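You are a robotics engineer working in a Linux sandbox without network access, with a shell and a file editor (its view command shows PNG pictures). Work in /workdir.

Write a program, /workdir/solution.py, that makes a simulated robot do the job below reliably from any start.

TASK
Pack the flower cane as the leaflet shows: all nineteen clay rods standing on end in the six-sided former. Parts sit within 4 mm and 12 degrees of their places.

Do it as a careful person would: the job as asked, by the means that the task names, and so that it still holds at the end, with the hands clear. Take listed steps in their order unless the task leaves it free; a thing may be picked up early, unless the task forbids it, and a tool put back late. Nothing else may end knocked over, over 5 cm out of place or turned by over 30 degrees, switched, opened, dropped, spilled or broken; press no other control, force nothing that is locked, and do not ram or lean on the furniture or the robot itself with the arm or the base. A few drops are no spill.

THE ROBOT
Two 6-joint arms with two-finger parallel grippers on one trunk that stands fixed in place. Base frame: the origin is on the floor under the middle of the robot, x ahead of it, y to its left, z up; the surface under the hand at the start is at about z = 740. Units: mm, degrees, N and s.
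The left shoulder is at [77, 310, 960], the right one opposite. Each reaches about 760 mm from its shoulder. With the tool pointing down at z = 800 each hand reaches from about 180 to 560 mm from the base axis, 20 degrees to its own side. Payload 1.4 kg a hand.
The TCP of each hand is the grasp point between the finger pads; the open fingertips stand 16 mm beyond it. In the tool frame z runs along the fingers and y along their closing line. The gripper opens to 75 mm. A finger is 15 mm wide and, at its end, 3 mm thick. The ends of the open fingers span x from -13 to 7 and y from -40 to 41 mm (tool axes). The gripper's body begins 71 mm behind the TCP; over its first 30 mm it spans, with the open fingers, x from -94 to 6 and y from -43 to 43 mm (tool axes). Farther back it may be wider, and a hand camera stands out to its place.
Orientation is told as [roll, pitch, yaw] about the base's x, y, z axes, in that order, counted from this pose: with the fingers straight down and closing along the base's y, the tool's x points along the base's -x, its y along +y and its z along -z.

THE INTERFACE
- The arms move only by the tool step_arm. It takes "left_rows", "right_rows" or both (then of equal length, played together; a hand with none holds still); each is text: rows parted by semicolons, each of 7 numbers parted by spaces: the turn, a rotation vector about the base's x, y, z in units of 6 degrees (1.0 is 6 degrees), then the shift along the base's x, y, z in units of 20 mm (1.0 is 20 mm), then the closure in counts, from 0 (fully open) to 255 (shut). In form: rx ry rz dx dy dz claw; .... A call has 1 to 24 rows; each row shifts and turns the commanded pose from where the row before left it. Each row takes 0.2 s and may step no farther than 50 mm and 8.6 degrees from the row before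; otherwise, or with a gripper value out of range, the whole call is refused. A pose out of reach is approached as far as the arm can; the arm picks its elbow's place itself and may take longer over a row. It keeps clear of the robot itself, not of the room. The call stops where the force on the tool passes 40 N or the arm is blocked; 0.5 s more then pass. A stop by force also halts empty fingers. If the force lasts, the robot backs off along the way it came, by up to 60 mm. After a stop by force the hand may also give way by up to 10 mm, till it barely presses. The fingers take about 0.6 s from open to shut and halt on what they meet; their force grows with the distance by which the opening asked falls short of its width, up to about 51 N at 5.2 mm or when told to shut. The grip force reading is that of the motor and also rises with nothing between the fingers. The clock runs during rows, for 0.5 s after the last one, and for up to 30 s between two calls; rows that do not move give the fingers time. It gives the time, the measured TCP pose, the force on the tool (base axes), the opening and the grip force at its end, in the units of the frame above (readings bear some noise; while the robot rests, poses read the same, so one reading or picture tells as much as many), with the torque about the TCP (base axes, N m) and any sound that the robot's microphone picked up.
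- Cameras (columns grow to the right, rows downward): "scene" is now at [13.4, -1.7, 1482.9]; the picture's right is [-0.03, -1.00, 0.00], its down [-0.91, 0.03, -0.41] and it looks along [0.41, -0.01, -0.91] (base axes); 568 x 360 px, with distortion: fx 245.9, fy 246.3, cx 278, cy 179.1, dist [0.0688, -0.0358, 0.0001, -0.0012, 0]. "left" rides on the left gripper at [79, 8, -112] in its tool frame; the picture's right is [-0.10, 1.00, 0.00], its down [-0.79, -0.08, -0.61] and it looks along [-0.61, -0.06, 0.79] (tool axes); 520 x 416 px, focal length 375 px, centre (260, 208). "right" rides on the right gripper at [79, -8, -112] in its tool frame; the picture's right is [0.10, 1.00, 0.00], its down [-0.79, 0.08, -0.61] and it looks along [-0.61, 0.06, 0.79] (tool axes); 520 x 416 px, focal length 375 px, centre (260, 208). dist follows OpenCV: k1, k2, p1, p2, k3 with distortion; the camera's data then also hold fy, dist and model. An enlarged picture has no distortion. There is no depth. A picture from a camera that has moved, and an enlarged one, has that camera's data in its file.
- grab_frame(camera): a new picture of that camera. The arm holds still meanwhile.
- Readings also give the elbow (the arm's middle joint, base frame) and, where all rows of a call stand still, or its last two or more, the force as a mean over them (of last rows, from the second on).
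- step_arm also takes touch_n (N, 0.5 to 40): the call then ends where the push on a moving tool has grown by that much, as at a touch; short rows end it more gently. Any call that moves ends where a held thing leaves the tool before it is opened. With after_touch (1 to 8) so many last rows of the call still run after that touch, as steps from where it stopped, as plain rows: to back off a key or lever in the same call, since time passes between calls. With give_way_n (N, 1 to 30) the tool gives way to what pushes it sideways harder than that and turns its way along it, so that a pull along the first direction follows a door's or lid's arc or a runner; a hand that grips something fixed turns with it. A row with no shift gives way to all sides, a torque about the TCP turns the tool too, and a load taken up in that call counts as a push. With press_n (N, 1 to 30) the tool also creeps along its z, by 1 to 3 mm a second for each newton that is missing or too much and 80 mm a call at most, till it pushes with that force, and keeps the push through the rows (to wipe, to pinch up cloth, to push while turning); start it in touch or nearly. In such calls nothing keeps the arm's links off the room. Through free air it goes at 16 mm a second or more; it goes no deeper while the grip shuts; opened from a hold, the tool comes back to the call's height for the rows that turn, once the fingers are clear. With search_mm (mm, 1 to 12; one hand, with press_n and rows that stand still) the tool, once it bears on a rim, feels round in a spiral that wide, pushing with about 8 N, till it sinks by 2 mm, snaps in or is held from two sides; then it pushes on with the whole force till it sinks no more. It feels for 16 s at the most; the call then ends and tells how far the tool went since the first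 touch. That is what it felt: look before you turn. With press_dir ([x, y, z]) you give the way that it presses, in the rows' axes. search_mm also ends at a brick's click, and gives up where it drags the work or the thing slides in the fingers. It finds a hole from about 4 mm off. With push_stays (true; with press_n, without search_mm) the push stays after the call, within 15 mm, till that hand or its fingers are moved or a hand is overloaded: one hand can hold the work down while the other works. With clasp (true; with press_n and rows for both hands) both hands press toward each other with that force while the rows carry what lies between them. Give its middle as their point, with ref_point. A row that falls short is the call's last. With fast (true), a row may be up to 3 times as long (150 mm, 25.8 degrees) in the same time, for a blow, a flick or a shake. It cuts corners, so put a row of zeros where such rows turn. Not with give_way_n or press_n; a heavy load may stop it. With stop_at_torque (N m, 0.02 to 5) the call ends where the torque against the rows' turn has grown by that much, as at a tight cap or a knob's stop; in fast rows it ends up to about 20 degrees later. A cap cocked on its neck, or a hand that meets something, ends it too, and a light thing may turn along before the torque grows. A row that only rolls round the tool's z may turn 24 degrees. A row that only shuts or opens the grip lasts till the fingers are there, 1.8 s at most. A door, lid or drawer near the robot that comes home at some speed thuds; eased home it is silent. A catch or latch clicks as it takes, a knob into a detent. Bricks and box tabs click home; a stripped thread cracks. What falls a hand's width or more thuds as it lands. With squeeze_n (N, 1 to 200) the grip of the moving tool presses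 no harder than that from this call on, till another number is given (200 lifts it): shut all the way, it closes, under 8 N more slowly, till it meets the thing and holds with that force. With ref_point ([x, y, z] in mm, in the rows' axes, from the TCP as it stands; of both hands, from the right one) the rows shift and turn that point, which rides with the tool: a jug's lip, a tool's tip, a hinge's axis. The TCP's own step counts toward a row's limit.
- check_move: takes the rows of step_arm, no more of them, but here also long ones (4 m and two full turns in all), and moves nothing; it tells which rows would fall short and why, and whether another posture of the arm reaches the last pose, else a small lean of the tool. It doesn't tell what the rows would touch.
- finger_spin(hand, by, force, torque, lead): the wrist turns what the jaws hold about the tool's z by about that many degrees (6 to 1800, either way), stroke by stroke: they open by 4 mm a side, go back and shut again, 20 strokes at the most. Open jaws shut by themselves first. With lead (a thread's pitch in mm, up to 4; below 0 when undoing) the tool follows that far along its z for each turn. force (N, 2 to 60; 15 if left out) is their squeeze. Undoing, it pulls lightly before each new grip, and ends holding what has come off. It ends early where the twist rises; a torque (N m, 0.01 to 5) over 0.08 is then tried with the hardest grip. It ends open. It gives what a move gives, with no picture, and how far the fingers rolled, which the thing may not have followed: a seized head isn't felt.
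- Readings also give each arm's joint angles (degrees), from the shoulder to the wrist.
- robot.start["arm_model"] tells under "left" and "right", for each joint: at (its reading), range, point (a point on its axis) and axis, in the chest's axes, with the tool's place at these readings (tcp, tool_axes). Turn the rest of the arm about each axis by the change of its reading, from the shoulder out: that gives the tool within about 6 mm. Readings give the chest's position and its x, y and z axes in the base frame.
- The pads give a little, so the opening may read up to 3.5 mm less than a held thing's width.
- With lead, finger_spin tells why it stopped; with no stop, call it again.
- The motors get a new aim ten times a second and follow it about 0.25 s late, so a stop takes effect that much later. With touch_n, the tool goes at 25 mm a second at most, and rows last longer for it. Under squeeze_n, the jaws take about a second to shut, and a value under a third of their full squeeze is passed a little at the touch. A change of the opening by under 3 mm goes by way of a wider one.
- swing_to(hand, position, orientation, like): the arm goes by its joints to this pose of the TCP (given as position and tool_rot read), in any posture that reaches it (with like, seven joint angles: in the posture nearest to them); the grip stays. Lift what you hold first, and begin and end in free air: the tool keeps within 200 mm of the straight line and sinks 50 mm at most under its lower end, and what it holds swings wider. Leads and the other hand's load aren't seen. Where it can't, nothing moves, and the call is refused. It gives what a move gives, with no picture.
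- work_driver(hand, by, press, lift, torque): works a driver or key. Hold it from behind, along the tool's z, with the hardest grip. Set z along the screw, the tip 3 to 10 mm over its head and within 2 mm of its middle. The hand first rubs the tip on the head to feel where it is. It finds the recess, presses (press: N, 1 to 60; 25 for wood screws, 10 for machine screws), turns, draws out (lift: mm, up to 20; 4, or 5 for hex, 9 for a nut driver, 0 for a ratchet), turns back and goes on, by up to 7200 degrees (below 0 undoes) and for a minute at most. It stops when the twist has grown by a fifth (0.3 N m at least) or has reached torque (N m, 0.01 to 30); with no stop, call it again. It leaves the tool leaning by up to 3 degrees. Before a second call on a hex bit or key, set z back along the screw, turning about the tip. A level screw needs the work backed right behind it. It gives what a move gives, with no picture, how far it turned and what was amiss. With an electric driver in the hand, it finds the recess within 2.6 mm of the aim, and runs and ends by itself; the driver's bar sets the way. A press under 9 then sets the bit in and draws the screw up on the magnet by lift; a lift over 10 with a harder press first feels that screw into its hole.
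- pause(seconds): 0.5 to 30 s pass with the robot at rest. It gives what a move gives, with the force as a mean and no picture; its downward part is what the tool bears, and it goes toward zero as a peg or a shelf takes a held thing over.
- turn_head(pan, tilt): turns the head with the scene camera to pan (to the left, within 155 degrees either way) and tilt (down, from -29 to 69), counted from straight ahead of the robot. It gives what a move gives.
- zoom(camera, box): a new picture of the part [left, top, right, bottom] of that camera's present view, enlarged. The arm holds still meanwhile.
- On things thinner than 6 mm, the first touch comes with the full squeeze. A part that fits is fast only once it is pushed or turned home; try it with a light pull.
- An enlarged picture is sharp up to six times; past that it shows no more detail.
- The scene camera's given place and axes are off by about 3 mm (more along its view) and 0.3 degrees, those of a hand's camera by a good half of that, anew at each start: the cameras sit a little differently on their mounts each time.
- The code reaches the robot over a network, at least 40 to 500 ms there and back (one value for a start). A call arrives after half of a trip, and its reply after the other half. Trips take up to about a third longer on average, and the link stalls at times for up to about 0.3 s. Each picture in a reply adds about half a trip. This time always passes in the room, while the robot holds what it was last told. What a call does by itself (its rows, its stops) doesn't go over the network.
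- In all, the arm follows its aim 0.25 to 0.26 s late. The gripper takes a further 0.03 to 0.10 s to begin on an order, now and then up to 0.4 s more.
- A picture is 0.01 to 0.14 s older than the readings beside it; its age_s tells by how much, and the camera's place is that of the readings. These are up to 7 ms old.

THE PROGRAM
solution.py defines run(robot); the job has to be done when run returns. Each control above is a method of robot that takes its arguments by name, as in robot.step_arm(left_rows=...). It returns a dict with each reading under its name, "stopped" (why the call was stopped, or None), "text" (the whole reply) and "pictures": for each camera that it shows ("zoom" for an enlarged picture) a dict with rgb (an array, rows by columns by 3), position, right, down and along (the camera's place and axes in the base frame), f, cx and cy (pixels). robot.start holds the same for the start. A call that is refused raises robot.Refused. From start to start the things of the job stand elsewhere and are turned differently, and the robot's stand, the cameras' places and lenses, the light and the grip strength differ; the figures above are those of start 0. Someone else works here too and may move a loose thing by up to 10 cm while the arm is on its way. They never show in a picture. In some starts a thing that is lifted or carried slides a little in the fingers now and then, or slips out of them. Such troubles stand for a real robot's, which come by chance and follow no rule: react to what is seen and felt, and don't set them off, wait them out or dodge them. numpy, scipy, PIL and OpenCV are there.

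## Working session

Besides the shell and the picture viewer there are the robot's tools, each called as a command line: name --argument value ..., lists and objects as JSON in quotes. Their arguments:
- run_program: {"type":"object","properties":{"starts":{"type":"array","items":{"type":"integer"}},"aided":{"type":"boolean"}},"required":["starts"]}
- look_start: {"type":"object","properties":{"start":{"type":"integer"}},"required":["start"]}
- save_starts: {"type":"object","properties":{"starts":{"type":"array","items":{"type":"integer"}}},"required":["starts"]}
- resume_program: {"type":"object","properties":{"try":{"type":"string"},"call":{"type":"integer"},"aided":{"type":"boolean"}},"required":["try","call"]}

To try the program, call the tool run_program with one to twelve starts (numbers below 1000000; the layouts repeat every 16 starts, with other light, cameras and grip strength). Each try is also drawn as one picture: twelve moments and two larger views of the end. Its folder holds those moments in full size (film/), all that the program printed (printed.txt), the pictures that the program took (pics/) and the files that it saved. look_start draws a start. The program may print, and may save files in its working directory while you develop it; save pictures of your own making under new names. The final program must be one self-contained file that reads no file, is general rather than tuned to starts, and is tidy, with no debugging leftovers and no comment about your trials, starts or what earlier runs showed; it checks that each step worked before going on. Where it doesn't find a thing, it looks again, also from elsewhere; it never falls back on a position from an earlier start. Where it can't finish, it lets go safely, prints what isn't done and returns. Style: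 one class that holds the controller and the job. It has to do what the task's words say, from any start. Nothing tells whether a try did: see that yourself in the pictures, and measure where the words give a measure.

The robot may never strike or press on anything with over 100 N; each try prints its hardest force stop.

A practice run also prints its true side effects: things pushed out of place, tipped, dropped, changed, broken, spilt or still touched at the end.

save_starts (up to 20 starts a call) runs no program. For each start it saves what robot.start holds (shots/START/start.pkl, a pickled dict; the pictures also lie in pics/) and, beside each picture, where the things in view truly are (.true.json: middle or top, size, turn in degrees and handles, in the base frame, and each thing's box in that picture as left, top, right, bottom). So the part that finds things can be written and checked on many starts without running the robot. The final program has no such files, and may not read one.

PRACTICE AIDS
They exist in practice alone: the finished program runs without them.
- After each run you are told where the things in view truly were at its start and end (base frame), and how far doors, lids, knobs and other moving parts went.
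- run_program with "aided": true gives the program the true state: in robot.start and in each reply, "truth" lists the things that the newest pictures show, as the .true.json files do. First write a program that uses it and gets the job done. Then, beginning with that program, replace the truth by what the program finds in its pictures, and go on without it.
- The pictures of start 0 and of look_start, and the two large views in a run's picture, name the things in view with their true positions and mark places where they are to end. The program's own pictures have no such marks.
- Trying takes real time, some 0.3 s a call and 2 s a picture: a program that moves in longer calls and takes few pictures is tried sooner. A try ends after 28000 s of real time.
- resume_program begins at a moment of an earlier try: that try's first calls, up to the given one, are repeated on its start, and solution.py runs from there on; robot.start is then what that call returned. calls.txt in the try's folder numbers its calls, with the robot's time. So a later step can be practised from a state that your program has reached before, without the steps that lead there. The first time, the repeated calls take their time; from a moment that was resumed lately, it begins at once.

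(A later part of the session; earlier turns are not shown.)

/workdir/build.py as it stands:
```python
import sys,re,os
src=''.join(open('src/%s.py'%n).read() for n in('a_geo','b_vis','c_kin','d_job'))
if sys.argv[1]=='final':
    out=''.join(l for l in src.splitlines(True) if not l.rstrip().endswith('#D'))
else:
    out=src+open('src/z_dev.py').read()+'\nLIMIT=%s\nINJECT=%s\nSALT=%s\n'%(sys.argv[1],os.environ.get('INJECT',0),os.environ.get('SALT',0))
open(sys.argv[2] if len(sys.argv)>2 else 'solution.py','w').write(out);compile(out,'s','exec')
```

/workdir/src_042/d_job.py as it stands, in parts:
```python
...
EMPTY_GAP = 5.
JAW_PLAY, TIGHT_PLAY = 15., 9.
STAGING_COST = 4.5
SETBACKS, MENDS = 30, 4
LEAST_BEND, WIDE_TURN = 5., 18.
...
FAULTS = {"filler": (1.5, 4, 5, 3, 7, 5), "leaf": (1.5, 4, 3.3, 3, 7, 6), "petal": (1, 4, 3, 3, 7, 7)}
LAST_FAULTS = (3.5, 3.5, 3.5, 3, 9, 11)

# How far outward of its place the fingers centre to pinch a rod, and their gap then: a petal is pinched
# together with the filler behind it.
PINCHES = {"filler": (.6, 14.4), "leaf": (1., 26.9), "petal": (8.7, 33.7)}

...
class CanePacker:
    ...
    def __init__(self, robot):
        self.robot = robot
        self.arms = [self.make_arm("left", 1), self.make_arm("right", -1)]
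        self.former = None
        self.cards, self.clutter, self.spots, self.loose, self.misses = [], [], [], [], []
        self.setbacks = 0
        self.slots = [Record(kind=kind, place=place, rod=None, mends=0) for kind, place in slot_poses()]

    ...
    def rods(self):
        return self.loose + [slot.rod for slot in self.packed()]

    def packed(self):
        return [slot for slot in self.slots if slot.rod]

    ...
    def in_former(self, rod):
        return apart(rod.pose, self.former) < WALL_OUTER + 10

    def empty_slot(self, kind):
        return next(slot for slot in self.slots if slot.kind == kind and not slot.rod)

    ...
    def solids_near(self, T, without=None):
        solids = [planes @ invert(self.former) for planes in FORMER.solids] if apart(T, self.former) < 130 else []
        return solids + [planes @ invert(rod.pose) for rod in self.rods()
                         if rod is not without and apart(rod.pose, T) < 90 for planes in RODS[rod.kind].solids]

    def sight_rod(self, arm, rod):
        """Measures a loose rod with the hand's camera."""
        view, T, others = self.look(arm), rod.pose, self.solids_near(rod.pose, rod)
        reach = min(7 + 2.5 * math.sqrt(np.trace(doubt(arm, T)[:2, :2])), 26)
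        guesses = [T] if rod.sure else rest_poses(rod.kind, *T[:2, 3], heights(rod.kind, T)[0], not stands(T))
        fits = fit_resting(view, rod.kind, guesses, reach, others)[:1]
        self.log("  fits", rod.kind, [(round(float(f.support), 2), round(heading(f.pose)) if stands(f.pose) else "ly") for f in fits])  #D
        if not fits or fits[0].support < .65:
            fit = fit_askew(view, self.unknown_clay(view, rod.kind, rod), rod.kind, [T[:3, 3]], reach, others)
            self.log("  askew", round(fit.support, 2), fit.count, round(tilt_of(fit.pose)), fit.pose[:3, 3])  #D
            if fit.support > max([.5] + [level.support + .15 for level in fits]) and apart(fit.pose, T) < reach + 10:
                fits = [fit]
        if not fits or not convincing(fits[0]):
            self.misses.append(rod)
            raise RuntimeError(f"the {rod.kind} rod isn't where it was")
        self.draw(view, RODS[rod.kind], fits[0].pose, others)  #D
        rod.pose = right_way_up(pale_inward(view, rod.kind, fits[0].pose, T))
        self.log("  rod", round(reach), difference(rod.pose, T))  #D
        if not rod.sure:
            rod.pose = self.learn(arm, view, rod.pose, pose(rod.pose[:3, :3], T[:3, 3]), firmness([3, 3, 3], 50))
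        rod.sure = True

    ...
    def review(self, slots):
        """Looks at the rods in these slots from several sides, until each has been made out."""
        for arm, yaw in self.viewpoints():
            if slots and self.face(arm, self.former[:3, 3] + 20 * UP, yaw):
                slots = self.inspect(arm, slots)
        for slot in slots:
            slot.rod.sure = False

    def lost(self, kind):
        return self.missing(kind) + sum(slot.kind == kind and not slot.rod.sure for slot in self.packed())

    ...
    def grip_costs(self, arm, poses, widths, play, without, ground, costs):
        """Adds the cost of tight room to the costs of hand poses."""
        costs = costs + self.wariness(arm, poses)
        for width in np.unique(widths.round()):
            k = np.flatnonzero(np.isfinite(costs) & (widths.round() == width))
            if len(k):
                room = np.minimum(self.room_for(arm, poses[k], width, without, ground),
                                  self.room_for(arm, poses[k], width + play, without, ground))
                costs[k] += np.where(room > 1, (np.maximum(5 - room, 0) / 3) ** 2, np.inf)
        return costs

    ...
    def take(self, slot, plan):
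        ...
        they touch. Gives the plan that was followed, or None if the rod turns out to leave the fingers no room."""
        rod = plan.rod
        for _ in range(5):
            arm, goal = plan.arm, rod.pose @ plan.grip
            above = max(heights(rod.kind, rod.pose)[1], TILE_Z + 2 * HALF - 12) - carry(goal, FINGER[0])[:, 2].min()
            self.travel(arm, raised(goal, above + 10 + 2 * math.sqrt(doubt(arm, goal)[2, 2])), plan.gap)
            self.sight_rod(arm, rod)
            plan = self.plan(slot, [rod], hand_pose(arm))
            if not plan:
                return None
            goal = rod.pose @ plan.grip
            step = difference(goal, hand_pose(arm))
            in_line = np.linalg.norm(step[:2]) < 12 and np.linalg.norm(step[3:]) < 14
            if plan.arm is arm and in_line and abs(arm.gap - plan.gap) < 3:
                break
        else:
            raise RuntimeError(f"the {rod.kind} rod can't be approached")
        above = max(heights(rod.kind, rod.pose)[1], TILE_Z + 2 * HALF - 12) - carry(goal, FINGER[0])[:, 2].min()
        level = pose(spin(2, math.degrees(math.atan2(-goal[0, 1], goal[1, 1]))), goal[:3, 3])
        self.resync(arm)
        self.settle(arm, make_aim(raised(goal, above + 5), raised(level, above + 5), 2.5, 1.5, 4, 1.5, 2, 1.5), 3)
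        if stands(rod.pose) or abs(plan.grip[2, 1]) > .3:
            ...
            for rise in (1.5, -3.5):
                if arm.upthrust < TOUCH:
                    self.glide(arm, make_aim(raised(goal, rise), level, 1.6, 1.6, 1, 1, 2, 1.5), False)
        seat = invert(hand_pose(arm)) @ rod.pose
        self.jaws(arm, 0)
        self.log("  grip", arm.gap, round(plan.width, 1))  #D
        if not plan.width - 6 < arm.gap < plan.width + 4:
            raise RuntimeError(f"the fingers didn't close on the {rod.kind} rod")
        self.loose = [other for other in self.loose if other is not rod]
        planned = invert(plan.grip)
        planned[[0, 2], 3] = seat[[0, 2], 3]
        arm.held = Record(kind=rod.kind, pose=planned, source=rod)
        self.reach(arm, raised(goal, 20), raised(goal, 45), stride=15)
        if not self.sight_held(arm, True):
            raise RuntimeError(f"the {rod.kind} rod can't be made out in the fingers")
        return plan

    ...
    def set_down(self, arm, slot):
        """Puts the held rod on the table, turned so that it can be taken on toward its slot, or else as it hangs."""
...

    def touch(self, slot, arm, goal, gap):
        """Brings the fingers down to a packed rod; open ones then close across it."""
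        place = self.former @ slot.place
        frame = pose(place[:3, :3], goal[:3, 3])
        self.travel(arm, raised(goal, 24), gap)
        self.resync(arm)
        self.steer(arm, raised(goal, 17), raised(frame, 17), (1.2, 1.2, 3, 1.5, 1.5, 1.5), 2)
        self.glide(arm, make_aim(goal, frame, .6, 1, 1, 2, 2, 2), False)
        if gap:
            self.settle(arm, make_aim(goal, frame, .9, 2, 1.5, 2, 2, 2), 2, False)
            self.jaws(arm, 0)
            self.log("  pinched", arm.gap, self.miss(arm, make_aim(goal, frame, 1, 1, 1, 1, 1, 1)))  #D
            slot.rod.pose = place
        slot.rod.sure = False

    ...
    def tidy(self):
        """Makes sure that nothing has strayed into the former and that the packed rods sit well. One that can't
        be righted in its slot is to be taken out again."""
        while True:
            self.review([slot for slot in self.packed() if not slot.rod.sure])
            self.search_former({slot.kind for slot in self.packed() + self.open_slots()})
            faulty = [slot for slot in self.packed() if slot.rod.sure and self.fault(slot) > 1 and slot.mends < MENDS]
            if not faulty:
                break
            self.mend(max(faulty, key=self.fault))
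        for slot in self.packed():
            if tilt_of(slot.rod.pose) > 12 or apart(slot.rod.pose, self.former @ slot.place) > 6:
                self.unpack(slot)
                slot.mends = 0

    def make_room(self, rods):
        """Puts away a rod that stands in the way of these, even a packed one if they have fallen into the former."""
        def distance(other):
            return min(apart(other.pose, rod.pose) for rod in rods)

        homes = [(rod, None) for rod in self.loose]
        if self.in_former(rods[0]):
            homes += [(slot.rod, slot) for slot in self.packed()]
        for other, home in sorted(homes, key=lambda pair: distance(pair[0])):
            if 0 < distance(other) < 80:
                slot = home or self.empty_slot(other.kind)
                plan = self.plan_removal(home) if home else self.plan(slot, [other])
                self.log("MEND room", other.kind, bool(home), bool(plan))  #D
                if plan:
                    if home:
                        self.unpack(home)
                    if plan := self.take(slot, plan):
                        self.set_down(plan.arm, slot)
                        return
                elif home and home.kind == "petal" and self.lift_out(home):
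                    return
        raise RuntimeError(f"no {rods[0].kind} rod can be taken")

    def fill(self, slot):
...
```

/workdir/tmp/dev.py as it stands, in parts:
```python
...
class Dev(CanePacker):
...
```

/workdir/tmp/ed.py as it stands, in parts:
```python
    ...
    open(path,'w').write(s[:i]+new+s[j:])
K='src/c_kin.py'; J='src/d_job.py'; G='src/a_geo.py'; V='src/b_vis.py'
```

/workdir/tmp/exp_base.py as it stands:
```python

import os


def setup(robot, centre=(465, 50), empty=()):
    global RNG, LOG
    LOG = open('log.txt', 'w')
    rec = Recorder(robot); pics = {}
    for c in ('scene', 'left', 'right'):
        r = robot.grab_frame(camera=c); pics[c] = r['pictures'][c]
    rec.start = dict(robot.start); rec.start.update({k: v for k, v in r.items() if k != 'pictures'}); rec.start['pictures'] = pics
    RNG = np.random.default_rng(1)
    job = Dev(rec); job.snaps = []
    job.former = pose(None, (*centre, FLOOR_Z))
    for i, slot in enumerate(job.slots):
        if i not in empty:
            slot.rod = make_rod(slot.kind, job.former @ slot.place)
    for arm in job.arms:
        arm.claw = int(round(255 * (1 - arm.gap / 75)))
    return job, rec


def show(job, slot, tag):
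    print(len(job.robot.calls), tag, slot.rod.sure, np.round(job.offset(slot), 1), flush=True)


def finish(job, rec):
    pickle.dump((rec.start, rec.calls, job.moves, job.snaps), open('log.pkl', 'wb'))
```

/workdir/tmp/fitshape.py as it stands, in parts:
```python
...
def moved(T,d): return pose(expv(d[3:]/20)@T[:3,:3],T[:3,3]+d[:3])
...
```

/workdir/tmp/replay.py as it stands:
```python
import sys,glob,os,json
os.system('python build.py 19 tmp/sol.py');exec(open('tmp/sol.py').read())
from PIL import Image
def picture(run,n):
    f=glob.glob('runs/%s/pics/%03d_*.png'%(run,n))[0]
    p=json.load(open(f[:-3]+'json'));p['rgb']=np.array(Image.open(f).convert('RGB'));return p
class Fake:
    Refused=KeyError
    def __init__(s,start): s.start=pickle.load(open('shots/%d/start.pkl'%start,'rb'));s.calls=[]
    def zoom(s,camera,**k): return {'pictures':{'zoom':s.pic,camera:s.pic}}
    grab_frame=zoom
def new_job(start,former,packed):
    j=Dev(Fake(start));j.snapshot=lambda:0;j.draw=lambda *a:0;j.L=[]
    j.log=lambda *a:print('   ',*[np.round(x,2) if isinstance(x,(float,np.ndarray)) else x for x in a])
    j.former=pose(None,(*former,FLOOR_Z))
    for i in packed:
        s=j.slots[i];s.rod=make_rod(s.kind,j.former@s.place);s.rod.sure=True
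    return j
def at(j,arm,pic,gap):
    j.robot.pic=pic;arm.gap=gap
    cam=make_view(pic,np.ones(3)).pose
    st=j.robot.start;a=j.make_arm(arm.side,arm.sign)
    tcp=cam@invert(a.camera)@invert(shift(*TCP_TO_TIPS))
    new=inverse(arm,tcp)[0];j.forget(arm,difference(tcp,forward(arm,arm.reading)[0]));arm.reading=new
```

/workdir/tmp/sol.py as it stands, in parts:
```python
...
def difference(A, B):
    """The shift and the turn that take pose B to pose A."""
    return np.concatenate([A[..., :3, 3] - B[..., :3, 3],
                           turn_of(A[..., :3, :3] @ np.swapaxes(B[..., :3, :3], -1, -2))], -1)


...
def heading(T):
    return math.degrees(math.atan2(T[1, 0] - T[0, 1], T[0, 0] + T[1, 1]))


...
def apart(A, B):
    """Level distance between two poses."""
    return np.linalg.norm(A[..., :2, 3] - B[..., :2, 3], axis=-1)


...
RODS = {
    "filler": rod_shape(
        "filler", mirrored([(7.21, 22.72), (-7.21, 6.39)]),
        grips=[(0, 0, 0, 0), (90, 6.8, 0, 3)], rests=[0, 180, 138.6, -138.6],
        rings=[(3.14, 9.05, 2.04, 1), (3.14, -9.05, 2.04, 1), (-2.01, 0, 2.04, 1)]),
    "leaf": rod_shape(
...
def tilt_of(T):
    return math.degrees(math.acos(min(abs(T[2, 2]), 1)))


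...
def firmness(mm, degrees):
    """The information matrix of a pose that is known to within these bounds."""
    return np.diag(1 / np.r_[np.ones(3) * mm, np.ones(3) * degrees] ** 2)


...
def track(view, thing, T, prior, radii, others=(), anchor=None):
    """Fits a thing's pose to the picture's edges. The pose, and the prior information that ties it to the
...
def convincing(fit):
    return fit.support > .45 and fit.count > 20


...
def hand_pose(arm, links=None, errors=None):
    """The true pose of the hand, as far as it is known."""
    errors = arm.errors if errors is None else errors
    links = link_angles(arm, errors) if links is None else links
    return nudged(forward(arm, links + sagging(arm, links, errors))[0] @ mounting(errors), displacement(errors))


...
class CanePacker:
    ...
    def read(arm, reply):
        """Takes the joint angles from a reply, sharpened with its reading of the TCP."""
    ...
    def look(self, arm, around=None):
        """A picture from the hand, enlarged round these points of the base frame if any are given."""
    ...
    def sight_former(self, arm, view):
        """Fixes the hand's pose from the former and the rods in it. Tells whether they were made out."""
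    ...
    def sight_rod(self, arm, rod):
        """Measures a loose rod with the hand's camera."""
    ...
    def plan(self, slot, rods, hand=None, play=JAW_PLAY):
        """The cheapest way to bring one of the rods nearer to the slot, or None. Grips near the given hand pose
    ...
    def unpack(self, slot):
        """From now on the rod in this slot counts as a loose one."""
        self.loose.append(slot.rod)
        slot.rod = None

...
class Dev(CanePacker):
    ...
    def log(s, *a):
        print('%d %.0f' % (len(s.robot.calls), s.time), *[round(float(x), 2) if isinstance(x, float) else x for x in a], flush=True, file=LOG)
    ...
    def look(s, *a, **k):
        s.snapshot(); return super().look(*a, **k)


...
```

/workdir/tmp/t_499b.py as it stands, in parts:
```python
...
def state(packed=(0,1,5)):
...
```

```bash
cd /workdir; grep -n "def fit_resting" -B2 -A24 src/b_vis.py; grep -n "def grounded" -A12 src/b_vis.py;  grep -n "def fit_packed" -A22 src/b_vis.py; grep -n "def fit_askew" -A26 src/b_vis.py; grep -n "def convincing" -A6 src/b_vis.py; ls runs/042_start499/pics | grep png | awk -F_ '$1<=60' | tr '\n' ' '
```

```text
315-
316-
317:def fit_resting(view, kind, guesses, reach, others):
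318-    """The fits of a rod that rests level, from among the guesses, best first."""
319-    ranked = match_outlines(view, clay_patch(view, kind), kind, guesses, reach)
320-    tried, fits = [], []
321-    for area, share, T in ranked:
322-        if len(tried) == 6 or area < .85 * ranked[0][0] or share < .2:
323-            break
324-        if all(np.linalg.norm(turn_of(T[:3, :3] @ other[:3, :3].T)) >= 22 for other in tried):
325-            tried.append(T)
326-            prior = firmness(6, [1, 1, 1 if kind == "centre" and stands(T) else 10])
327-            fit = track(view, RODS[kind], T, prior, (7, 5, 3, 2, 2), others)
328-            fit.pose = pose(spin(2, heading(fit.pose @ invert(T))) @ T[:3, :3], fit.pose[:3, 3])
329-            fit.score = fit.support + area / ranked[0][0]
330-            fits.append(fit)
331-    return sorted(fits, key=lambda fit: -fit.score)
332-
333-
334-def fit_askew(view, evidence, kind, places, reach, others):
335-    """The best fit of a rod near one of the places, turned in any way."""
336-    leans = [(tilt, yaw) for tilt in range(0, 90, 18)
337-             for yaw in np.linspace(0, 360, min(1 + tilt // 3, 18), endpoint=False)]
338-    leans += [(90, yaw) for yaw in range(0, 180, 18)]
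339-    turns = [spin(2, yaw) @ spin(1, tilt) @ spin(2, twist - yaw) for tilt, yaw in leans
340-             for twist in (range(0, 360, 24) if kind != "centre" else [0])]
341-    ranked = [found for place in places
253:def grounded(view, kind, T, ground):
254-    """A rod's pose, moved along the line of sight until it touches the ground."""
255-    return pose(T[:3, :3], on_level(view, shows(view, T[:3, 3]), T[2, 3] + ground - heights(kind, T)[0]))
256-
257-
258-def clay_patch(view, kind):
259-    """+1 where the kind's clay shows, -1 where something else does, and 0 where the hand is in the way."""
260-    return (2 * view.clay[..., KINDS.index(kind)] - 1) * (1 - view.covered)
261-
262-
263-def match_outlines(view, evidence, kind, guesses, reach):
264-    """Slides each guess (base frame) by up to reach mm to where its silhouette takes in the most clay.
265-    Gives (area in mm2, share of the silhouette, pose), best first."""
362:def fit_packed(view, kind, T, place, others):
363-    """The fit of a rod in the former that stood at T, and may since have shifted, turned or tipped inward."""
364-    fits = [track(view, RODS[kind], T, firmness(1.5, [1, 1, 4]), (8, 5, 3, 2), others)]
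365-    if (fits[0].support < .65 or tilt_of(T) > 4) and fits[0].visible >= 40:
366-        leans = [(0, 0)] + list(itertools.product((8, 16, 24, 32), (-50, -25, 0, 25, 50)))
367-        guesses = [place @ pose(spin(2, way) @ spin(1, -lean) @ spin(2, yaw - way)) for lean, way in leans
368-                   for yaw in (range(-28, 29, 7) if kind != "centre" else [0])]
369-        guesses = [guess @ shift(-.25 * tilt_of(guess)) for guess in guesses]
370-        reach = round(6 * view.focal[0] / np.linalg.norm(view.pose[:3, 3] - T[:3, 3]))
371-        starts = match_edges(view, RODS[kind], guesses, reach, others)
372-        for start in starts[:6] + [start for start in starts[6:] if tilt_of(start) < 4][:2]:
373-            prior = firmness(1.5, [1, 1, 4] if tilt_of(start) < 4 else 5)
374-            fits.append(track(view, RODS[kind], start, prior, (5, 3, 2, 2), others))
375-    return max(fits, key=lambda fit: fit.support * fit.count / (fit.count + 10) - .004 * min(tilt_of(fit.pose), 12)
376-               - .1 * max(overlap(kind, fit.pose, others) - 1, 0) * (tilt_of(fit.pose) > 4))
377-
378-
379-def convincing(fit):
380-    return fit.support > .45 and fit.count > 20
381-
382-
383-def ground_under(view, x, y):
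384-    ring = at_height(regular(20, 24) + [x, y], TILE_Z)
334:def fit_askew(view, evidence, kind, places, reach, others):
335-    """The best fit of a rod near one of the places, turned in any way."""
336-    leans = [(tilt, yaw) for tilt in range(0, 90, 18)
337-             for yaw in np.linspace(0, 360, min(1 + tilt // 3, 18), endpoint=False)]
338-    leans += [(90, yaw) for yaw in range(0, 180, 18)]
339-    turns = [spin(2, yaw) @ spin(1, tilt) @ spin(2, twist - yaw) for tilt, yaw in leans
340-             for twist in (range(0, 360, 24) if kind != "centre" else [0])]
341-    ranked = [found for place in places
342-              for found in match_outlines(view, evidence, kind, pose(turns, place), reach)[:40]]
343-    fits = [track(view, RODS[kind], T, firmness(12, 12), (14, 10, 7, 5, 3, 2, 2), others) for _, _, T in ranked]
344-    return max(fits, key=lambda fit: fit.support * fit.count / (fit.count + 20))
345-
346-
347-def overlap(kind, T, solids):
348-    """How deep a rod at this pose would reach into other solids."""
349-    points = carry(T, RODS[kind].skin)
350-    return max([0] + [-(points @ planes[:, :3].T + planes[:, 3]).max(1).min() for planes in solids])
351-
352-
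353-def fit_standing(view, kind, place, others):
354-    """The fits of a rod that stands in the former wherever it has room near this place, turned in any way."""
355-    spots = place[:2] + list(itertools.product(range(-20, 21, 5), repeat=2))
356-    guesses = [T for spot in spots for T in rest_poses(kind, *spot, FLOOR_Z, False) if overlap(kind, T, others) < 3]
357-    reach = round(4 * view.focal[0] / np.linalg.norm(view.pose[:3, 3] - place))
358-    starts = match_edges(view, RODS[kind], guesses, reach, others)[:8] if guesses else []
359-    return [track(view, RODS[kind], T, firmness(1.5, [1, 1, 5]), (5, 3, 2, 2), others) for T in starts]
360-
379:def convincing(fit):
380-    return fit.support > .45 and fit.count > 20
381-
382-
383-def ground_under(view, x, y):
384-    ring = at_height(regular(20, 24) + [x, y], TILE_Z)
385-    colours = sample(view.image, shows(view, ring)[None])
000_left.png 000_right.png 000_scene.png 009_scene.png 010_zoom.png 011_zoom.png 012_zoom.png 013_zoom.png 014_zoom.png 015_zoom.png 018_left.png 019_left.png 021_left.png 024_left.png 028_left.png 034_right.png 035_right.png 037_right.png 040_right.png 044_right.png 048_right.png 057_zoom.png 
```

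```bash
cd /workdir; cat > tmp/t_499d.py <<'E'
exec(open('tmp/t_499b.py').read().split("if __name__")[0])
import copy
j,leaf=state((0,1,2,3,4,5))
j.robot.zoom=j.robot.grab_frame=Fake.zoom.__get__(j.robot)
keep=[s.rod for s in j.slots[:6]]
j.loose=[r for r in j.loose if r.kind!='filler']
arm=j.arms[1]
for s in j.slots[:6]: s.rod=None
for n in (37,40,44):
    at(j,arm,picture(R,n),75);j.sight_former(arm,j.look(arm))
for s,r in zip(j.slots,keep): s.rod=r
for n in (288,290,292):
    at(j,arm,picture(R,n),40);j.sight_former(arm,j.look(arm))
j.slots[1].rod=j.slots[2].rod=None
base=pickle.dumps(arm)
for fix in (0,1):
  arm=j.arms[1]=pickle.loads(base)
  for n,i in ((346,4),(348,5),(346,5),(348,4)):
    at(j,arm,picture(R,n),29.4)
    rod=j.slots[i].rod; was=rod.pose
    if fix: j.sight_former(arm,j.look(arm))
    j.unpack(j.slots[i])
    j.sight_rod(arm,rod)
    print(fix,n,i,bool(j.plan(j.slots[i],[rod],hand_pose(arm))))
    rod.pose=was;j.slots[i].rod=j.loose.pop()
E
time python tmp/t_499d.py
```

```text
    survey [565. -50.] 0.0 13 37 [('leaf', array([576.45, -38.41, 759.84]))]
      former 1 157 0.95 448 [ 5.21  2.01 -2.09  0.24  0.05  1.11]
      former 1 33 0.99 447 [-3.37  4.04  2.37  0.89 -0.01  0.02]
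      former 1 24 0.96 368 [-0.23  2.17  1.14  0.43 -0.12  0.25]
      former 1 47 0.7 232 [-0.29  1.08  2.23  0.04 -0.03 -0.22]
      former 2 39 0.53 316 [-0.03  2.75 -0.78  0.51 -0.38  0.04]
      former 2 49 0.54 302 [-0.24 -0.29 -0.4   0.1   0.17 -0.22]
      fits filler [(0.19, -90)]
      askew 0.71 49 0 [567.56 -90.09 763.49]
      rod 13 [ 2.56 -2.59 -1.51  0.39 -0.25 -0.41]
    plan filler -90 right [567.56 -90.09 763.49] cost 36.3 width 14.4 play 15 False tilt 30
0 346 4 True
      fits filler [(0.91, -30)]
      rod 13 [ 2.27 -2.52 -1.22 -0.    0.    0.05]
    plan filler -30 right [599.74 -71.27 763.78] cost 40.2 width 14.4 play 15 False tilt 45
0 348 5 True
      fits filler [(0.66, -30)]
      rod 14 [ 0.29 -5.93 -0.9   0.    0.   -0.42]
    plan filler -30 right [597.76 -74.68 764.1 ] cost 40.5 width 14.4 play 15 False tilt 40
0 346 5 True
      fits filler [(0.29, -92)]
      askew 0.43 40 16 [567.48 -89.42 767.76]Traceback (most recent call last):
  File "/workdir/tmp/t_499d.py", line 23, in <module>
    j.sight_rod(arm,rod)
    ~~~~~~~~~~~^^^^^^^^^
  File "<string>", line 1440, in sight_rod
RuntimeError: the filler rod isn't where it was

real	0m13.201s
user	0m13.560s
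sys	0m0.702s
```

```bash
cd /workdir; python - <<'E'
p='src/d_job.py';s=open(p).read()
def rep(a,b):
    global s
    assert s.count(a)==1,(s.count(a),a)
    s=s.replace(a,b)
rep('''        self.setbacks = 0
''','''        self.setbacks, self.least_room = 0, LEAST_ROOM
''')
rep('''JAW_PLAY, TIGHT_PLAY = 15., 9.
''','''JAW_PLAY, TIGHT_PLAY = 15., 9.
LEAST_ROOM, DEEPEST_BRUSH = 1., 3.5
''')
rep('''    def empty_slot(self, kind):
''','''    def stands_in(self, slot, rod, within, tilt):
        """Whether a rod is this near to the slot and no more tilted, turned in a way that the slot has room for."""
        step = difference(rod.pose, self.former @ slot.place)
        fits_in = rod.kind in ("petal", "centre") or abs(step[5]) < 30
        return rod.kind == slot.kind and np.linalg.norm(step[:3]) < within and tilt_of(rod.pose) < tilt and fits_in

    def empty_slot(self, kind):
''')
rep('''        for slot in slots:
            step = difference(rod.pose, self.former @ slot.place)
            fits_in = kind in ("petal", "centre") or abs(step[5]) < 30
            if np.linalg.norm(step[:3]) < 11 and tilt_of(rod.pose) < 35 and fits_in:
''','''        for slot in slots:
            if self.stands_in(slot, rod, 11, 35):
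''')
rep('''        """Measures a loose rod with the hand's camera."""
        view, T, others = self.look(arm), rod.pose, self.solids_near(rod.pose, rod)
''','''        """Measures a loose rod with the hand's camera, against the former if it is in there."""
        view, T, others = self.look(arm), rod.pose, self.solids_near(rod.pose, rod)
        if self.in_former(rod):
            self.sight_former(arm, view)
''')
rep('''np.where(room > 1, (np.maximum(5 - room, 0) / 3) ** 2, np.inf)''','''np.where(room > self.least_room, (np.maximum(5 - room, 0) / 3) ** 2, np.inf)''')
rep('''        self.loose = [other for other in self.loose if other is not rod]
        planned''','''        self.loose, self.least_room = [other for other in self.loose if other is not rod], LEAST_ROOM
        planned''')
rep('''    def touch(self, slot, arm, goal, gap):
''','''    def readopt(self):
        """Rods that were to be taken out, but still stand in their slots, count as packed again."""
        for slot, rod in itertools.product(self.slots, self.loose):
            if not slot.rod and self.stands_in(slot, rod, *SOUND):
                self.log("MEND readopt", slot.kind, round(heading(slot.place)))  #D
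                slot.rod, self.loose = rod, [other for other in self.loose if other is not rod]

    def touch(self, slot, arm, goal, gap):
''')
rep('''LAST_FAULTS = (3.5, 3.5, 3.5, 3, 9, 11)
''','''LAST_FAULTS = (3.5, 3.5, 3.5, 3, 9, 11)

# A rod that is farther from its place than this, or more tilted, no longer counts as packed.
ASTRAY = 6., 12.
''')
s=s.replace('*SOUND','*ASTRAY')
rep('''        while True:
            self.review([slot''','''        while True:
            self.readopt()
            self.review([slot''')
rep('''            if tilt_of(slot.rod.pose) > 12 or apart(slot.rod.pose, self.former @ slot.place) > 6:
''','''            if apart(slot.rod.pose, self.former @ slot.place) > ASTRAY[0] or tilt_of(slot.rod.pose) > ASTRAY[1]:
''')
rep('''        """Puts away a rod that stands in the way of these, even a packed one if they have fallen into the former."""
''','''        """Puts away a rod that stands in the way of these, even a packed one if they have fallen into the former.
        If there is none that can be taken, the fingers may brush a little deeper past things next time."""
''')
rep('''                        self.set_down(plan.arm, slot)
                        return
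                elif''','''                        self.set_down(plan.arm, slot)
                        return
                    self.readopt()
                elif''')
rep('''        raise RuntimeError(f"no {rods[0].kind} rod can be taken")
''','''        self.least_room = max(self.least_room - 1.5, -DEEPEST_BRUSH)
        raise RuntimeError(f"no {rods[0].kind} rod can be taken")
''')
rep('''            if not plan:
                self.make_room(rods)
''','''            if not plan:
                self.readopt()
                if slot.rod:
                    return
                self.make_room(rods)
''')
open(p,'w').write(s)
E
python build.py final tmp/cand.py; python tmp/lint.py tmp/cand.py; sed -i 's/for fix in (0,1):/for fix in (0,):/; s/((346,4),(348,5),(346,5),(348,4))/((346,4),(348,5))/' tmp/t_499d.py; python tmp/t_499d.py | tail -12
```

```text
unread fields []
unknown self attrs set()
2151 lines; >120: 0 max 120
[]
      former 2 39 0.53 316 [-0.03  2.75 -0.78  0.51 -0.38  0.04]
      former 2 49 0.54 302 [-0.24 -0.29 -0.4   0.1   0.17 -0.22]
      former 1 18 0.77 389 [ 1.71 -2.42 -0.75 -0.29 -0.06 -0.19]
      fits filler [(0.29, -91)]
      askew 0.63 44 57 [563.6  -84.48 755.63]
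      rod 7 [ -1.4    3.02  -9.37 -64.75 -28.68 121.83]
0 346 4 False
      former 1 12 0.78 352 [ 0.46 -0.12 -0.63  0.2  -0.18 -0.23]
      fits filler [(0.97, -30)]
      rod 8 [ 0.61 -0.55 -0.1  -0.   -0.    0.37]
    plan filler -30 right [598.09 -69.3  764.9 ] cost 39.9 width 14.4 play 15 False tilt 45
0 348 5 True
```

```bash
cd /workdir; python - <<'E'
p='src/d_job.py';s=open(p).read()
def rep(a,b):
    global s
    assert s.count(a)==1,(s.count(a),a)
    s=s.replace(a,b)
rep('''        """Measures a loose rod with the hand's camera, against the former if it is in there."""
''','''        """Measures a loose rod with the hand's camera. One in the former is measured against that, and keeps its
        known pose unless the picture shows that it has moved."""
''')
rep('''        if self.in_former(rod):
            self.sight_former(arm, view)
''','''        if self.in_former(rod) and self.sight_former(arm, view) and rod.sure:
            fit = track(view, RODS[rod.kind], T, firmness(1.5, 2), (5, 3, 2), others)
            self.log("  known", round(fit.support, 2), fit.count, fit.visible, difference(fit.pose, T))  #D
            if fit.visible < 40 or (convincing(fit) and np.linalg.norm(difference(fit.pose, T)) < 3):
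                return
''')
open(p,'w').write(s)
E
cat > tmp/t_499e.py <<'E'
exec(open('tmp/t_499b.py').read().split("if __name__")[0])
j,leaf=state((0,1,2,3,4,5))
j.robot.zoom=j.robot.grab_frame=Fake.zoom.__get__(j.robot)
keep=[s.rod for s in j.slots[:6]]
j.loose=[r for r in j.loose if r.kind!='filler']
for s in j.slots[:6]: s.rod=None
log=j.log;j.log=lambda *a:0
for a,ns in ((1,(37,40,44)),(0,(21,24,28))):
  for n in ns:
    arm=j.arms[a];at(j,arm,picture(R,n),75);j.sight_former(arm,j.look(arm))
for s,r in zip(j.slots,keep): s.rod=r
for a,n in ((1,288),(1,290),(1,292),(0,298),(0,300)):
    arm=j.arms[a];at(j,arm,picture(R,n),40);j.sight_former(arm,j.look(arm))
j.log=log
for a,n,gone in ((0,303,()),(0,305,()),(1,326,(1,)),(1,328,(1,)),(1,346,(1,2)),(1,348,(1,2)),(0,353,(1,2))):
    for g in gone: j.slots[g].rod=None
    arm=j.arms[a];at(j,arm,picture(R,n),29.4)
    H=hand_pose(arm)
    slot=min(j.packed(),key=lambda s:apart(s.rod.pose,H))
    rod=slot.rod; was=rod.pose
    print(n,round(heading(slot.place)))
    j.unpack(slot)
    try:
        j.sight_rod(arm,rod)
        j.plan(slot,[rod],hand_pose(arm)) or print('NO PLAN')
    except RuntimeError as e: print(e)
    rod.pose=was;slot.rod=j.loose.pop()
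E
python tmp/t_499e.py
```

```text
    survey [565. -50.] 0.0 13 37 [('leaf', array([576.45, -38.41, 759.84]))]
303 30
      former 1 21 0.62 275 [ 0.99  0.36 -0.15 -0.28  0.47 -0.41]
      known 0.68 59 87 [-0.07  0.18  0.21  0.19 -0.21  0.66]
NO PLAN
305 90
      former 2 20 0.56 245 [-0.8   0.77  0.19  0.17 -0.11  0.09]
      known 0.73 66 91 [ 0.24  0.12 -0.15 -0.93  0.27 -0.09]
    plan filler 90 right [565.  -12.5 765. ] cost 38.4 width 14.4 play 15 False tilt 40
326 -30
      former 1 17 0.81 330 [-0.56  1.84  0.32  0.04 -0.04  0.41]
      known 0.67 61 91 [ 0.36 -0.03 -0.11  0.05  0.47 -0.14]
    plan filler -30 right [597.48 -68.75 765.  ] cost 37.8 width 14.4 play 15 False tilt 40
328 150
      former 1 14 0.67 309 [ 0.21  1.17 -0.5   0.09 -0.08 -0.06]
      known 0.93 87 94 [-0.38  0.18 -0.35 -0.4  -0.02 -0.18]
    plan filler 150 right [532.52 -31.25 765.  ] cost 36.2 width 14.4 play 15 False tilt 30
346 -90
      former 1 18 0.75 389 [ 1.44 -3.32 -0.69 -0.32 -0.02 -0.29]
      known 0.67 64 95 [ 0.15 -0.27 -0.44  0.8   0.03 -0.2 ]
    plan filler -90 right [565.  -87.5 765. ] cost 36.2 width 14.4 play 15 False tilt 30
348 -90
      former 1 12 0.78 362 [ 0.49 -0.4  -0.64  0.15 -0.2  -0.28]
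      known 0.73 56 77 [ 0.14 -0.51  0.01  0.08  0.2   0.01]
    plan filler -90 right [565.  -87.5 765. ] cost 37.6 width 14.4 play 15 False tilt 30
353 -150
      former 1 19 0.66 211 [-0.57 -2.71  0.31 -0.16 -0.48 -0.25]
      known 0.78 86 110 [-0.54  0.21  0.1   0.02  0.21 -0.17]
    plan filler -150 left [532.52 -68.75 765.  ] cost 36.8 width 14.4 play 15 False tilt 40
```

```bash
cd /workdir; sed -n 478,492p runs/042_start508/calls.txt | tr '\n' ';'; echo; sed -n 243,250p runs/042_start499/calls.txt | tr '\n' ';'; ls runs/042_start508/pics | grep png | awk -F_ '$1>=530 && $1<=545' | tr '\n' ' '
cat > tmp/exp20.py <<'E'


def run(robot):
    global LIMIT
    t0 = time.time()
    far = robot.start['time'] < 700
    LIMIT = 8 if far else 14
    if far:
        job, rec = setup(robot, (565, -50), range(6, 19))
    else:
        job, rec = setup(robot, (465, -100), range(13, 19))
        job.slots[9].forced = True
        fault = job.fault
        def forced(slot, lenient=False):
            if getattr(slot, 'forced', False) and slot.mends == 0 and not lenient: return 1.1
            return fault(slot, lenient)
        job.fault = forced
    try:
        job.run()
    except BaseException:
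        traceback.print_exc(file=__import__('sys').stdout)
    finish(job, rec)
    print('wall %.0f' % (time.time() - t0))
E
python build.py 19 tmp/dev.py; cat tmp/dev.py tmp/exp_base.py tmp/exp20.py > solution.py
```

```text
478 1041.4 s grab_frame;479 1044.7 s step_arm;480 1048.0 s step_arm;481 1048.2 s grab_frame;482 1049.2 s step_arm;483 1050.6 s step_arm;484 1053.9 s step_arm;485 1054.1 s zoom;486 1061.0 s step_arm;487 1061.1 s grab_frame;488 1075.5 s step_arm;489 1077.6 s step_arm;490 1083.2 s step_arm;491 1087.3 s step_arm;492 1088.2 s swing_to;
243 500.4 s zoom;244 501.5 s step_arm;245 502.7 s step_arm;246 505.9 s step_arm;247 506.0 s zoom;248 509.7 s step_arm;249 509.8 s zoom;250 515.5 s step_arm;530_right.png 532_right.png 535_right.png 539_zoom.png 541_right.png 
```

resume_program --try "042_start499" --call 247

```text
start 499: the program ran to its end; ended at 1224 s after 311 calls; force stops 0; side effects: none; picture: runs/044_start499/film.png
truly, at the start (base frame, mm): petal rod middle [523.0, 90.0, 763.0], turned -97.0 degrees; petal rod middle [522.0, 147.0, 763.0], turned -100.0 degrees; petal rod middle [521.0, 204.0, 763.0], turned -99.0 degrees; petal rod middle [598.0, 91.0, 763.0], turned -79.0 degrees; petal rod middle [597.0, 148.0, 763.0], turned -97.0 degrees; petal rod middle [596.0, 205.0, 763.0], turned -92.0 degrees; leaf rod middle [519.0, 263.0, 763.0], turned -100.0 degrees; leaf rod middle [595.0, 264.0, 763.0], turned -91.0 degrees; leaf rod middle [518.0, 322.0, 763.0], turned -101.0 degrees; leaf rod middle [408.0, -376.0, 763.0], turned -72.0 degrees; leaf rod middle [482.0, -366.0, 763.0], turned -83.0 degrees; leaf rod middle [385.0, -450.0, 763.0], turned -172.0 degrees; filler rod middle [383.0, -205.0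, 763.0], turned -94.0 degrees; filler rod middle [391.0, -261.0, 763.0], turned -77.0 degrees; filler rod middle [399.0, -318.0, 763.0], turned -89.0 degrees; filler rod middle [462.0, -194.0, 763.0], turned -85.0 degrees
truly, at the end (base frame, mm): petal rod middle [523.0, 90.0, 763.0], turned -97.0 degrees; petal rod middle [522.0, 147.0, 763.0], turned -100.0 degrees; petal rod middle [521.0, 204.0, 763.0], turned -99.0 degrees; petal rod middle [598.0, 91.0, 763.0], turned -79.0 degrees; petal rod middle [597.0, 148.0, 763.0], turned -97.0 degrees; petal rod middle [596.0, 205.0, 763.0], turned -92.0 degrees; leaf rod middle [519.0, 263.0, 763.0], turned -100.0 degrees; leaf rod middle [595.0, 264.0, 763.0], turned -91.0 degrees; leaf rod middle [518.0, 322.0, 763.0], turned -101.0 degrees; leaf rod middle [410.0, 122.0, 751.0], turned 61.0 degrees; leaf rod middle [603.0, -49.0, 765.0], turned -1.0 degrees; leaf rod middle [527.0, -50.0, 765.0], turned 180.0 degrees; filler rod middle [532.0, -69.0, 765.0], turned -150.0 degrees; filler rod middle [532.0, -32.0, 765.0], turned 150.0 degrees; filler rod middle [598.0, -69.0, 765.0], turned -30.0 degrees; filler rod middle [565.0, -12.0, 765.0], turned 90.0 degrees
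41 MEND room filler True False
41 MEND room filler True True
57 MEND room filler True False
57 MEND room filler True True
73 MEND room filler True True
Not done: 4 x leaf not packed; 6 x petal not packed; 1 x centre not packed.
308 final [0.79 1.1  0.   0.   0.8 ] mends 0 setbacks 0
wall 992
```

resume_program --try "042_start508" --call 485

```text
start 508: the program ran to its end; ended at 1078 s after 18 calls; force stops 0; side effects: none; picture: runs/045_start508/film.png
truly, at the start (base frame, mm): petal rod middle [258.0, 41.0, 763.0], turned -123.0 degrees; petal rod middle [282.0, 92.0, 763.0], turned -126.0 degrees; petal rod middle [306.0, 144.0, 763.0], turned -125.0 degrees; petal rod middle [326.0, 9.0, 763.0], turned -106.0 degrees; petal rod middle [350.0, 61.0, 763.0], turned -123.0 degrees; petal rod middle [374.0, 112.0, 763.0], turned -118.0 degrees; leaf rod middle [331.0, 197.0, 763.0], turned -126.0 degrees; leaf rod middle [356.0, 251.0, 763.0], turned -127.0 degrees; leaf rod middle [431.0, -411.0, 763.0], turned -93.0 degrees; leaf rod middle [504.0, -428.0, 763.0], turned -105.0 degrees; leaf rod middle [361.0, -432.0, 746.0], turned 58.0 degrees; filler rod middle [470.0, -242.0, 763.0], turned -115.0 degrees; filler rod middle [457.0, -298.0, 763.0], turned -98.0 degrees; filler rod middle [444.0, -353.0, 763.0], turned -111.0 degrees; filler rod middle [548.0, -261.0, 763.0], turned -107.0 degrees; filler rod middle [535.0, -316.0, 763.0], turned -104.0 degrees
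truly, at the end (base frame, mm): petal rod middle [483.0, -89.0, 765.0], turned 31.0 degrees; petal rod middle [282.0, 92.0, 763.0], turned -126.0 degrees; petal rod middle [306.0, 144.0, 763.0], turned -125.0 degrees; petal rod middle [326.0, 9.0, 763.0], turned -106.0 degrees; petal rod middle [350.0, 61.0, 763.0], turned -123.0 degrees; petal rod middle [374.0, 112.0, 763.0], turned -118.0 degrees; leaf rod middle [446.0, -68.0, 765.0], turned 120.0 degrees; leaf rod middle [484.0, -133.0, 765.0], turned -60.0 degrees; leaf rod middle [429.0, -99.0, 765.0], turned 175.0 degrees; leaf rod middle [484.0, -67.0, 765.0], turned 57.0 degrees; leaf rod middle [503.0, -100.0, 765.0], turned 4.0 degrees; leaf rod middle [446.0, -133.0, 765.0], turned -118.0 degrees; filler rod middle [498.0, -81.0, 765.0], turned 30.0 degrees; filler rod middle [497.0, -120.0, 765.0], turned -30.0 degrees; filler rod middle [466.0, -138.0, 765.0], turned -90.0 degrees; filler rod middle [432.0, -119.0, 765.0], turned -150.0 degrees
Traceback (most recent call last):
  File "solution.py", line 2318, in run
    job.run()
    ~~~~~~~^^
  File "solution.py", line 2188, in run
    while self.setbacks < SETBACKS and not self.attempt(self.free_hands, self.pack):
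                                           ~~~~~~~~~~~~^^^^^^^^^^^^^^^^^^^^^^^^^^^^
  File "solution.py", line 2160, in attempt
    step()
    ~~~~^^
  File "solution.py", line 2143, in pack
    self.calibrate(arm)
    ~~~~~~~~~~~~~~^^^^^
  File "solution.py", line 1383, in calibrate
    arm.gains = arm.gains * colour_gains(self.look(arm))
                                         ~~~~~~~~~^^^^^
  File "solution.py", line 2247, in look
    s.snapshot(); return super().look(*a, **k)
    ~~~~~~~~~~^^
  File "solution.py", line 2245, in snapshot
    s.snaps.append((len(s.robot.calls), pickle.dumps({k: v for k, v in s.__dict__.items() if k not in ('robot', 'snaps')})))
                                        ~~~~~~~~~~~~^^^^^^^^^^^^^^^^^^^^^^^^^^^^^^^^^^^^^^^^^^^^^^^^^^^^^^^^^^^^^^^^^^^^^^
AttributeError: Can't get local object 'run.<locals>.forced'
wall 38
```

```bash
cd /workdir; python - <<'E'
s=open('tmp/exp20.py').read()
s=s.replace("        job.fault = forced\n","        Dev.fault = lambda self, slot, lenient=False: forced(slot, lenient)\n")
open('tmp/exp20.py','w').write(s)
E
cat tmp/dev.py tmp/exp_base.py tmp/exp20.py > solution.py; grep -v -E "glide|former|steer|travel|still held|other" runs/044_start499/log.txt | cut -c1-150 | head -90
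```

```text
14 521 survey [565. -50.] 0.0 12 48 []
17 532 fingers 1.0 [-0.06 -1.69  0.18]
24 550 calibrated left [-0.53 -0.01  0.06  1.41  3.77  0.48  0.2  -0.02 -0.22  0.36  0.18  0.08  0.02  0.01  0.09  0.06  3.54 -5.49  0.64 -0.98  0.19 
29 564 fingers 1.0 [-3.75 -0.33  4.18]
36 581 calibrated right [-0.02 -0.08  0.17 -0.14 -0.83 -0.8   0.02  0.05  0.04  0.01  0.18  0.08  0.02  0.01  0.09  0.06 -1.74  1.38 -0.02 -0.2   0.01
38 586   placed filler 30 0.81 96 [ 0.46 -0.25  0.    0.    0.    0.43] dz 0.6
38 586   placed filler 90 0.97 88 [ 0.6  -0.55  0.    0.    0.   -0.08] dz 0.8
38 586   placed filler 150 0.76 53 [ 0.38  0.24  0.    0.    0.   -0.13] dz 0.3
38 586   placed filler -150 0.79 66 [ 0.37 -0.53  0.    0.    0.    0.18] dz 0.6
38 586   placed filler -90 0.71 52 [ 0.5  -0.12  0.    0.    0.   -0.22] dz 0.4
38 586   placed filler -30 0.98 95 [ 0.8  -0.34  0.    0.    0.   -0.07] dz 0.7
41 589   stray leaf 0.74 43 89 [574.6  -38.95 760.52]
41 589   overlap 0 True
41 589 MEND room filler True False
41 589 plan filler 90 right [565.55 -11.9  765.  ] cost 39.1 width 14.4 play 15 False tilt 35
41 589 MEND room filler True True
43 603   known 0.75 69 92 [ 0.26 -0.2  -0.18 -0.29  0.05  0.11]
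43 603 plan filler 90 right [565.55 -11.9  765.  ] cost 39.1 width 14.4 play 15 False tilt 35
48 614   grip 13.9 14.4
50 618   held 1 0.86 80 [ 0.34 -0.11  0.27  0.7  -0.27 -0.2 ] gap 13.9
50 618 set down [410. -40. 757.] 9.3 stands True lean 0.0
57 635 MEND room filler True False
57 635 plan filler -30 right [598.   -69.44 765.  ] cost 37.6 width 14.4 play 15 False tilt 45
57 635 MEND room filler True True
59 644   known 0.41 12 29 [ 0.05  0.02  0.11 -0.04 -0.23 -0.  ]
59 644 plan filler -30 right [598.   -69.44 765.  ] cost 37.6 width 14.4 play 15 False tilt 45
64 655   grip 13.9 14.4
66 658   held 5 0.71 39 [-0.38 -0.04  0.79  0.17 -0.24 -1.16] gap 13.9
66 658 set down [ 410. -120.  757.] 8.6 stands True lean 0.0
73 676 plan filler 30 right [598.   -31.24 765.  ] cost 40.2 width 44.6 play 15 False tilt 40
73 676 MEND room filler True True
75 685   known 0.94 90 96 [-0.09  0.15 -0.15 -0.06  0.24  0.08]
75 685 plan filler 30 right [598.   -31.24 765.  ] cost 40.3 width 44.6 play 15 False tilt 40
83 706   grip 44.0 44.6
85 709   held 1 0.98 101 [ 0.59 -0.02  0.02  0.29  0.12 -0.08] gap 44.0
85 709 set down [410.  40. 757.] 11.0 stands True lean 0.0
92 727 plan leaf 0 left [574.6  -38.95 760.52] cost 33.4 width 20.8 play 15 False tilt 35
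97 747   fits leaf [(0.89, 'ly')]
97 747   rod 7 [ 0.24  0.27 -1.13  1.19 -2.57 -2.91]
97 747 plan leaf 0 left [574.84 -38.68 759.39] cost 31.3 width 20.4 play 15 False tilt 35
107 775   grip 16.3 20.4
109 778   held 5 1.0 91 [  2.07   0.89  -0.17 -12.62   0.72   8.7 ] gap 16.3
109 778 set down [410.   120.   753.83] 69.3 stands False lean 0.0
116 798 plan filler 30 left [408.66  39.44 757.  ] cost 6.6 width 14.4 play 15 True tilt 45
118 803   fits filler [(0.96, 30)]
118 803   rod 17 [-0.51 -3.11  0.13 -0.   -0.    0.1 ]
118 803 plan filler 30 left [408.05  37.55 757.  ] cost 6.6 width 14.4 play 15 True tilt 45
123 815   grip 13.9 14.4
125 818   held 1 0.76 42 [ 0.1   0.   -0.19 -0.15 -0.74 -0.21] gap 13.9
126 819 insert cost 5.1 drop 1.0 room 2.5 [-2.  0.] [0.6 0. ]
132 831   entered [-0.95  0.59 -3.81  0.19  0.14  0.09]
135 838   release [ 0.23 -0.1  -0.1   0.01 -0.03  0.09] depth [10.8]
139 843   placed filler 30 0.99 70 [0.51 0.35 0.   0.   0.   0.14] dz -0.0
139 843 plan filler -30 right [ 408.58 -120.56  757.  ] cost 3.6 width 14.4 play 15 True tilt 40
144 859   fits filler [(0.99, -61)]
144 859   rod 16 [-0.73 -0.71 -0.98 -0.    0.   -0.97]
144 859 plan filler -30 right [ 408.27 -120.95  756.52] cost 3.2 width 14.4 play 15 True tilt 40
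149 870   grip 13.9 14.4
151 873   held 1 0.95 94 [-0.07  0.09  0.09 -0.19 -0.07  0.26] gap 13.9
152 874 insert cost 2.3 drop 1.0 room 2.5 [-2.  0.] [0.6 0. ]
158 886   entered [ 0.12 -0.58 -0.46 -0.36 -0.1  -0.06]
162 893   held 1 0.86 54 [ 0.12  0.03 -0.15 -0.35  0.04 -0.2 ] gap 13.9
165 896   held 1 0.79 53 [-0.53  0.01  0.77  0.12 -0.07 -0.05] gap 13.9
165 896   release [ 0.19  0.68  0.74 -0.11 -0.56  0.81] depth [10.31]
169 903   placed filler -30 0.69 46 [0.69 0.2  0.   0.   0.   0.43] dz -0.1
169 903 plan filler 90 right [409.54 -40.34 757.  ] cost 2.3 width 14.4 play 15 True tilt 40
171 908   fits filler [(0.96, 120)]
171 908   rod 14 [-0.44  0.41  0.54 -0.   -0.   -0.04]
171 908 plan filler 90 right [409.18 -40.05 757.36] cost 2.4 width 14.4 play 15 True tilt 40
175 916   grip 13.9 14.4
177 919   held 1 1.0 94 [-0.16  0.    0.51  0.24 -0.31  0.08] gap 13.9
178 920 insert cost 1.6 drop 1.0 room 2.5 [-2.  0.] [0.6 0. ]
184 931   entered [-0.74 -1.03 -0.47  0.01  0.09  0.24]
187 938   release [ 0.72  0.36  1.5   0.14 -0.05  0.06] depth [10.69]
191 944   placed filler 90 0.77 56 [ 0.6   0.22 -0.    0.    0.    0.17] dz 0.1
191 944 plan leaf 0 right [ 477.   -363.23  763.  ] cost 12.6 width 16.8 play 15 True tilt 40
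193 951   fits leaf [(0.72, -80)]
193 951   rod 18 [0.9  0.97 2.42 0.   0.   0.14]
193 951 plan leaf 0 right [ 477.45 -362.52  764.72] cost 12.7 width 16.8 play 15 True tilt 40
199 965   grip 16.0 16.8
201 968   held 9 0.61 37 [  2.03   0.5   -1.56 119.91  10.19  91.59] gap 16.0
202 970 set down [ 290.  -280.   754.2] 69.5 stands False lean 0.0
209 988 plan leaf 0 right [ 295.56 -279.19  754.2 ] cost 20.0 width 17.4 play 15 False tilt -35
211 994   fits leaf [(1.0, 'ly')]
211 994   rod 18 [-2.09  7.95 -5.83 97.36  1.63  3.91]
211 994 plan leaf 0 right [ 294.22 -274.26  750.95] cost 21.7 width 25.9 play 15 False tilt -35
213 998   fits leaf [(0.95, 'ly')]
213 998   rod 14 [  -0.1     0.02   -0.41   -2.15 -170.9   -56.34]
213 998 plan leaf 0 right [ 294.12 -274.24  750.54] cost 21.7 width 25.9 play 15 False tilt -35
222 1024   grip 25.2 25.9
```

resume_program --try "042_start508" --call 485

```text
start 508: the program ran to its end; ended at 1222 s after 83 calls; force stops 0; side effects: none; picture: runs/046_start508/film.png
truly, at the start (base frame, mm): petal rod middle [258.0, 41.0, 763.0], turned -123.0 degrees; petal rod middle [282.0, 92.0, 763.0], turned -126.0 degrees; petal rod middle [306.0, 144.0, 763.0], turned -125.0 degrees; petal rod middle [326.0, 9.0, 763.0], turned -106.0 degrees; petal rod middle [350.0, 61.0, 763.0], turned -123.0 degrees; petal rod middle [374.0, 112.0, 763.0], turned -118.0 degrees; leaf rod middle [331.0, 197.0, 763.0], turned -126.0 degrees; leaf rod middle [356.0, 251.0, 763.0], turned -127.0 degrees; leaf rod middle [431.0, -411.0, 763.0], turned -93.0 degrees; leaf rod middle [504.0, -428.0, 763.0], turned -105.0 degrees; leaf rod middle [361.0, -432.0, 746.0], turned 58.0 degrees; filler rod middle [470.0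, -242.0, 763.0], turned -115.0 degrees; filler rod middle [457.0, -298.0, 763.0], turned -98.0 degrees; filler rod middle [444.0, -353.0, 763.0], turned -111.0 degrees; filler rod middle [548.0, -261.0, 763.0], turned -107.0 degrees; filler rod middle [535.0, -316.0, 763.0], turned -104.0 degrees
truly, at the end (base frame, mm): petal rod middle [483.0, -89.0, 765.0], turned 31.0 degrees; petal rod middle [282.0, 92.0, 763.0], turned -126.0 degrees; petal rod middle [306.0, 144.0, 763.0], turned -125.0 degrees; petal rod middle [484.0, -110.0, 765.0], turned -29.0 degrees; petal rod middle [350.0, 61.0, 763.0], turned -123.0 degrees; petal rod middle [374.0, 112.0, 763.0], turned -118.0 degrees; leaf rod middle [446.0, -68.0, 765.0], turned 120.0 degrees; leaf rod middle [484.0, -133.0, 765.0], turned -60.0 degrees; leaf rod middle [428.0, -99.0, 765.0], turned 177.0 degrees; leaf rod middle [484.0, -67.0, 765.0], turned 57.0 degrees; leaf rod middle [503.0, -100.0, 765.0], turned 2.0 degrees; leaf rod middle [446.0, -133.0, 765.0], turned -118.0 degrees; filler rod middle [498.0, -81.0, 765.0], turned 30.0 degrees; filler rod middle [497.0, -120.0, 765.0], turned -30.0 degrees; filler rod middle [466.0, -138.0, 765.0], turned -90.0 degrees; filler rod middle [432.0, -119.0, 765.0], turned -150.0 degrees
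38 MEND leaf 180 [-0.97 -1.43  0.    0.   -4.62] right cost 0.3 gap 36.3
Not done: 4 x petal not packed; 1 x centre not packed.
80 final [0.92 1.33 0.   0.   3.07] mends 1 setbacks 0
wall 241
```

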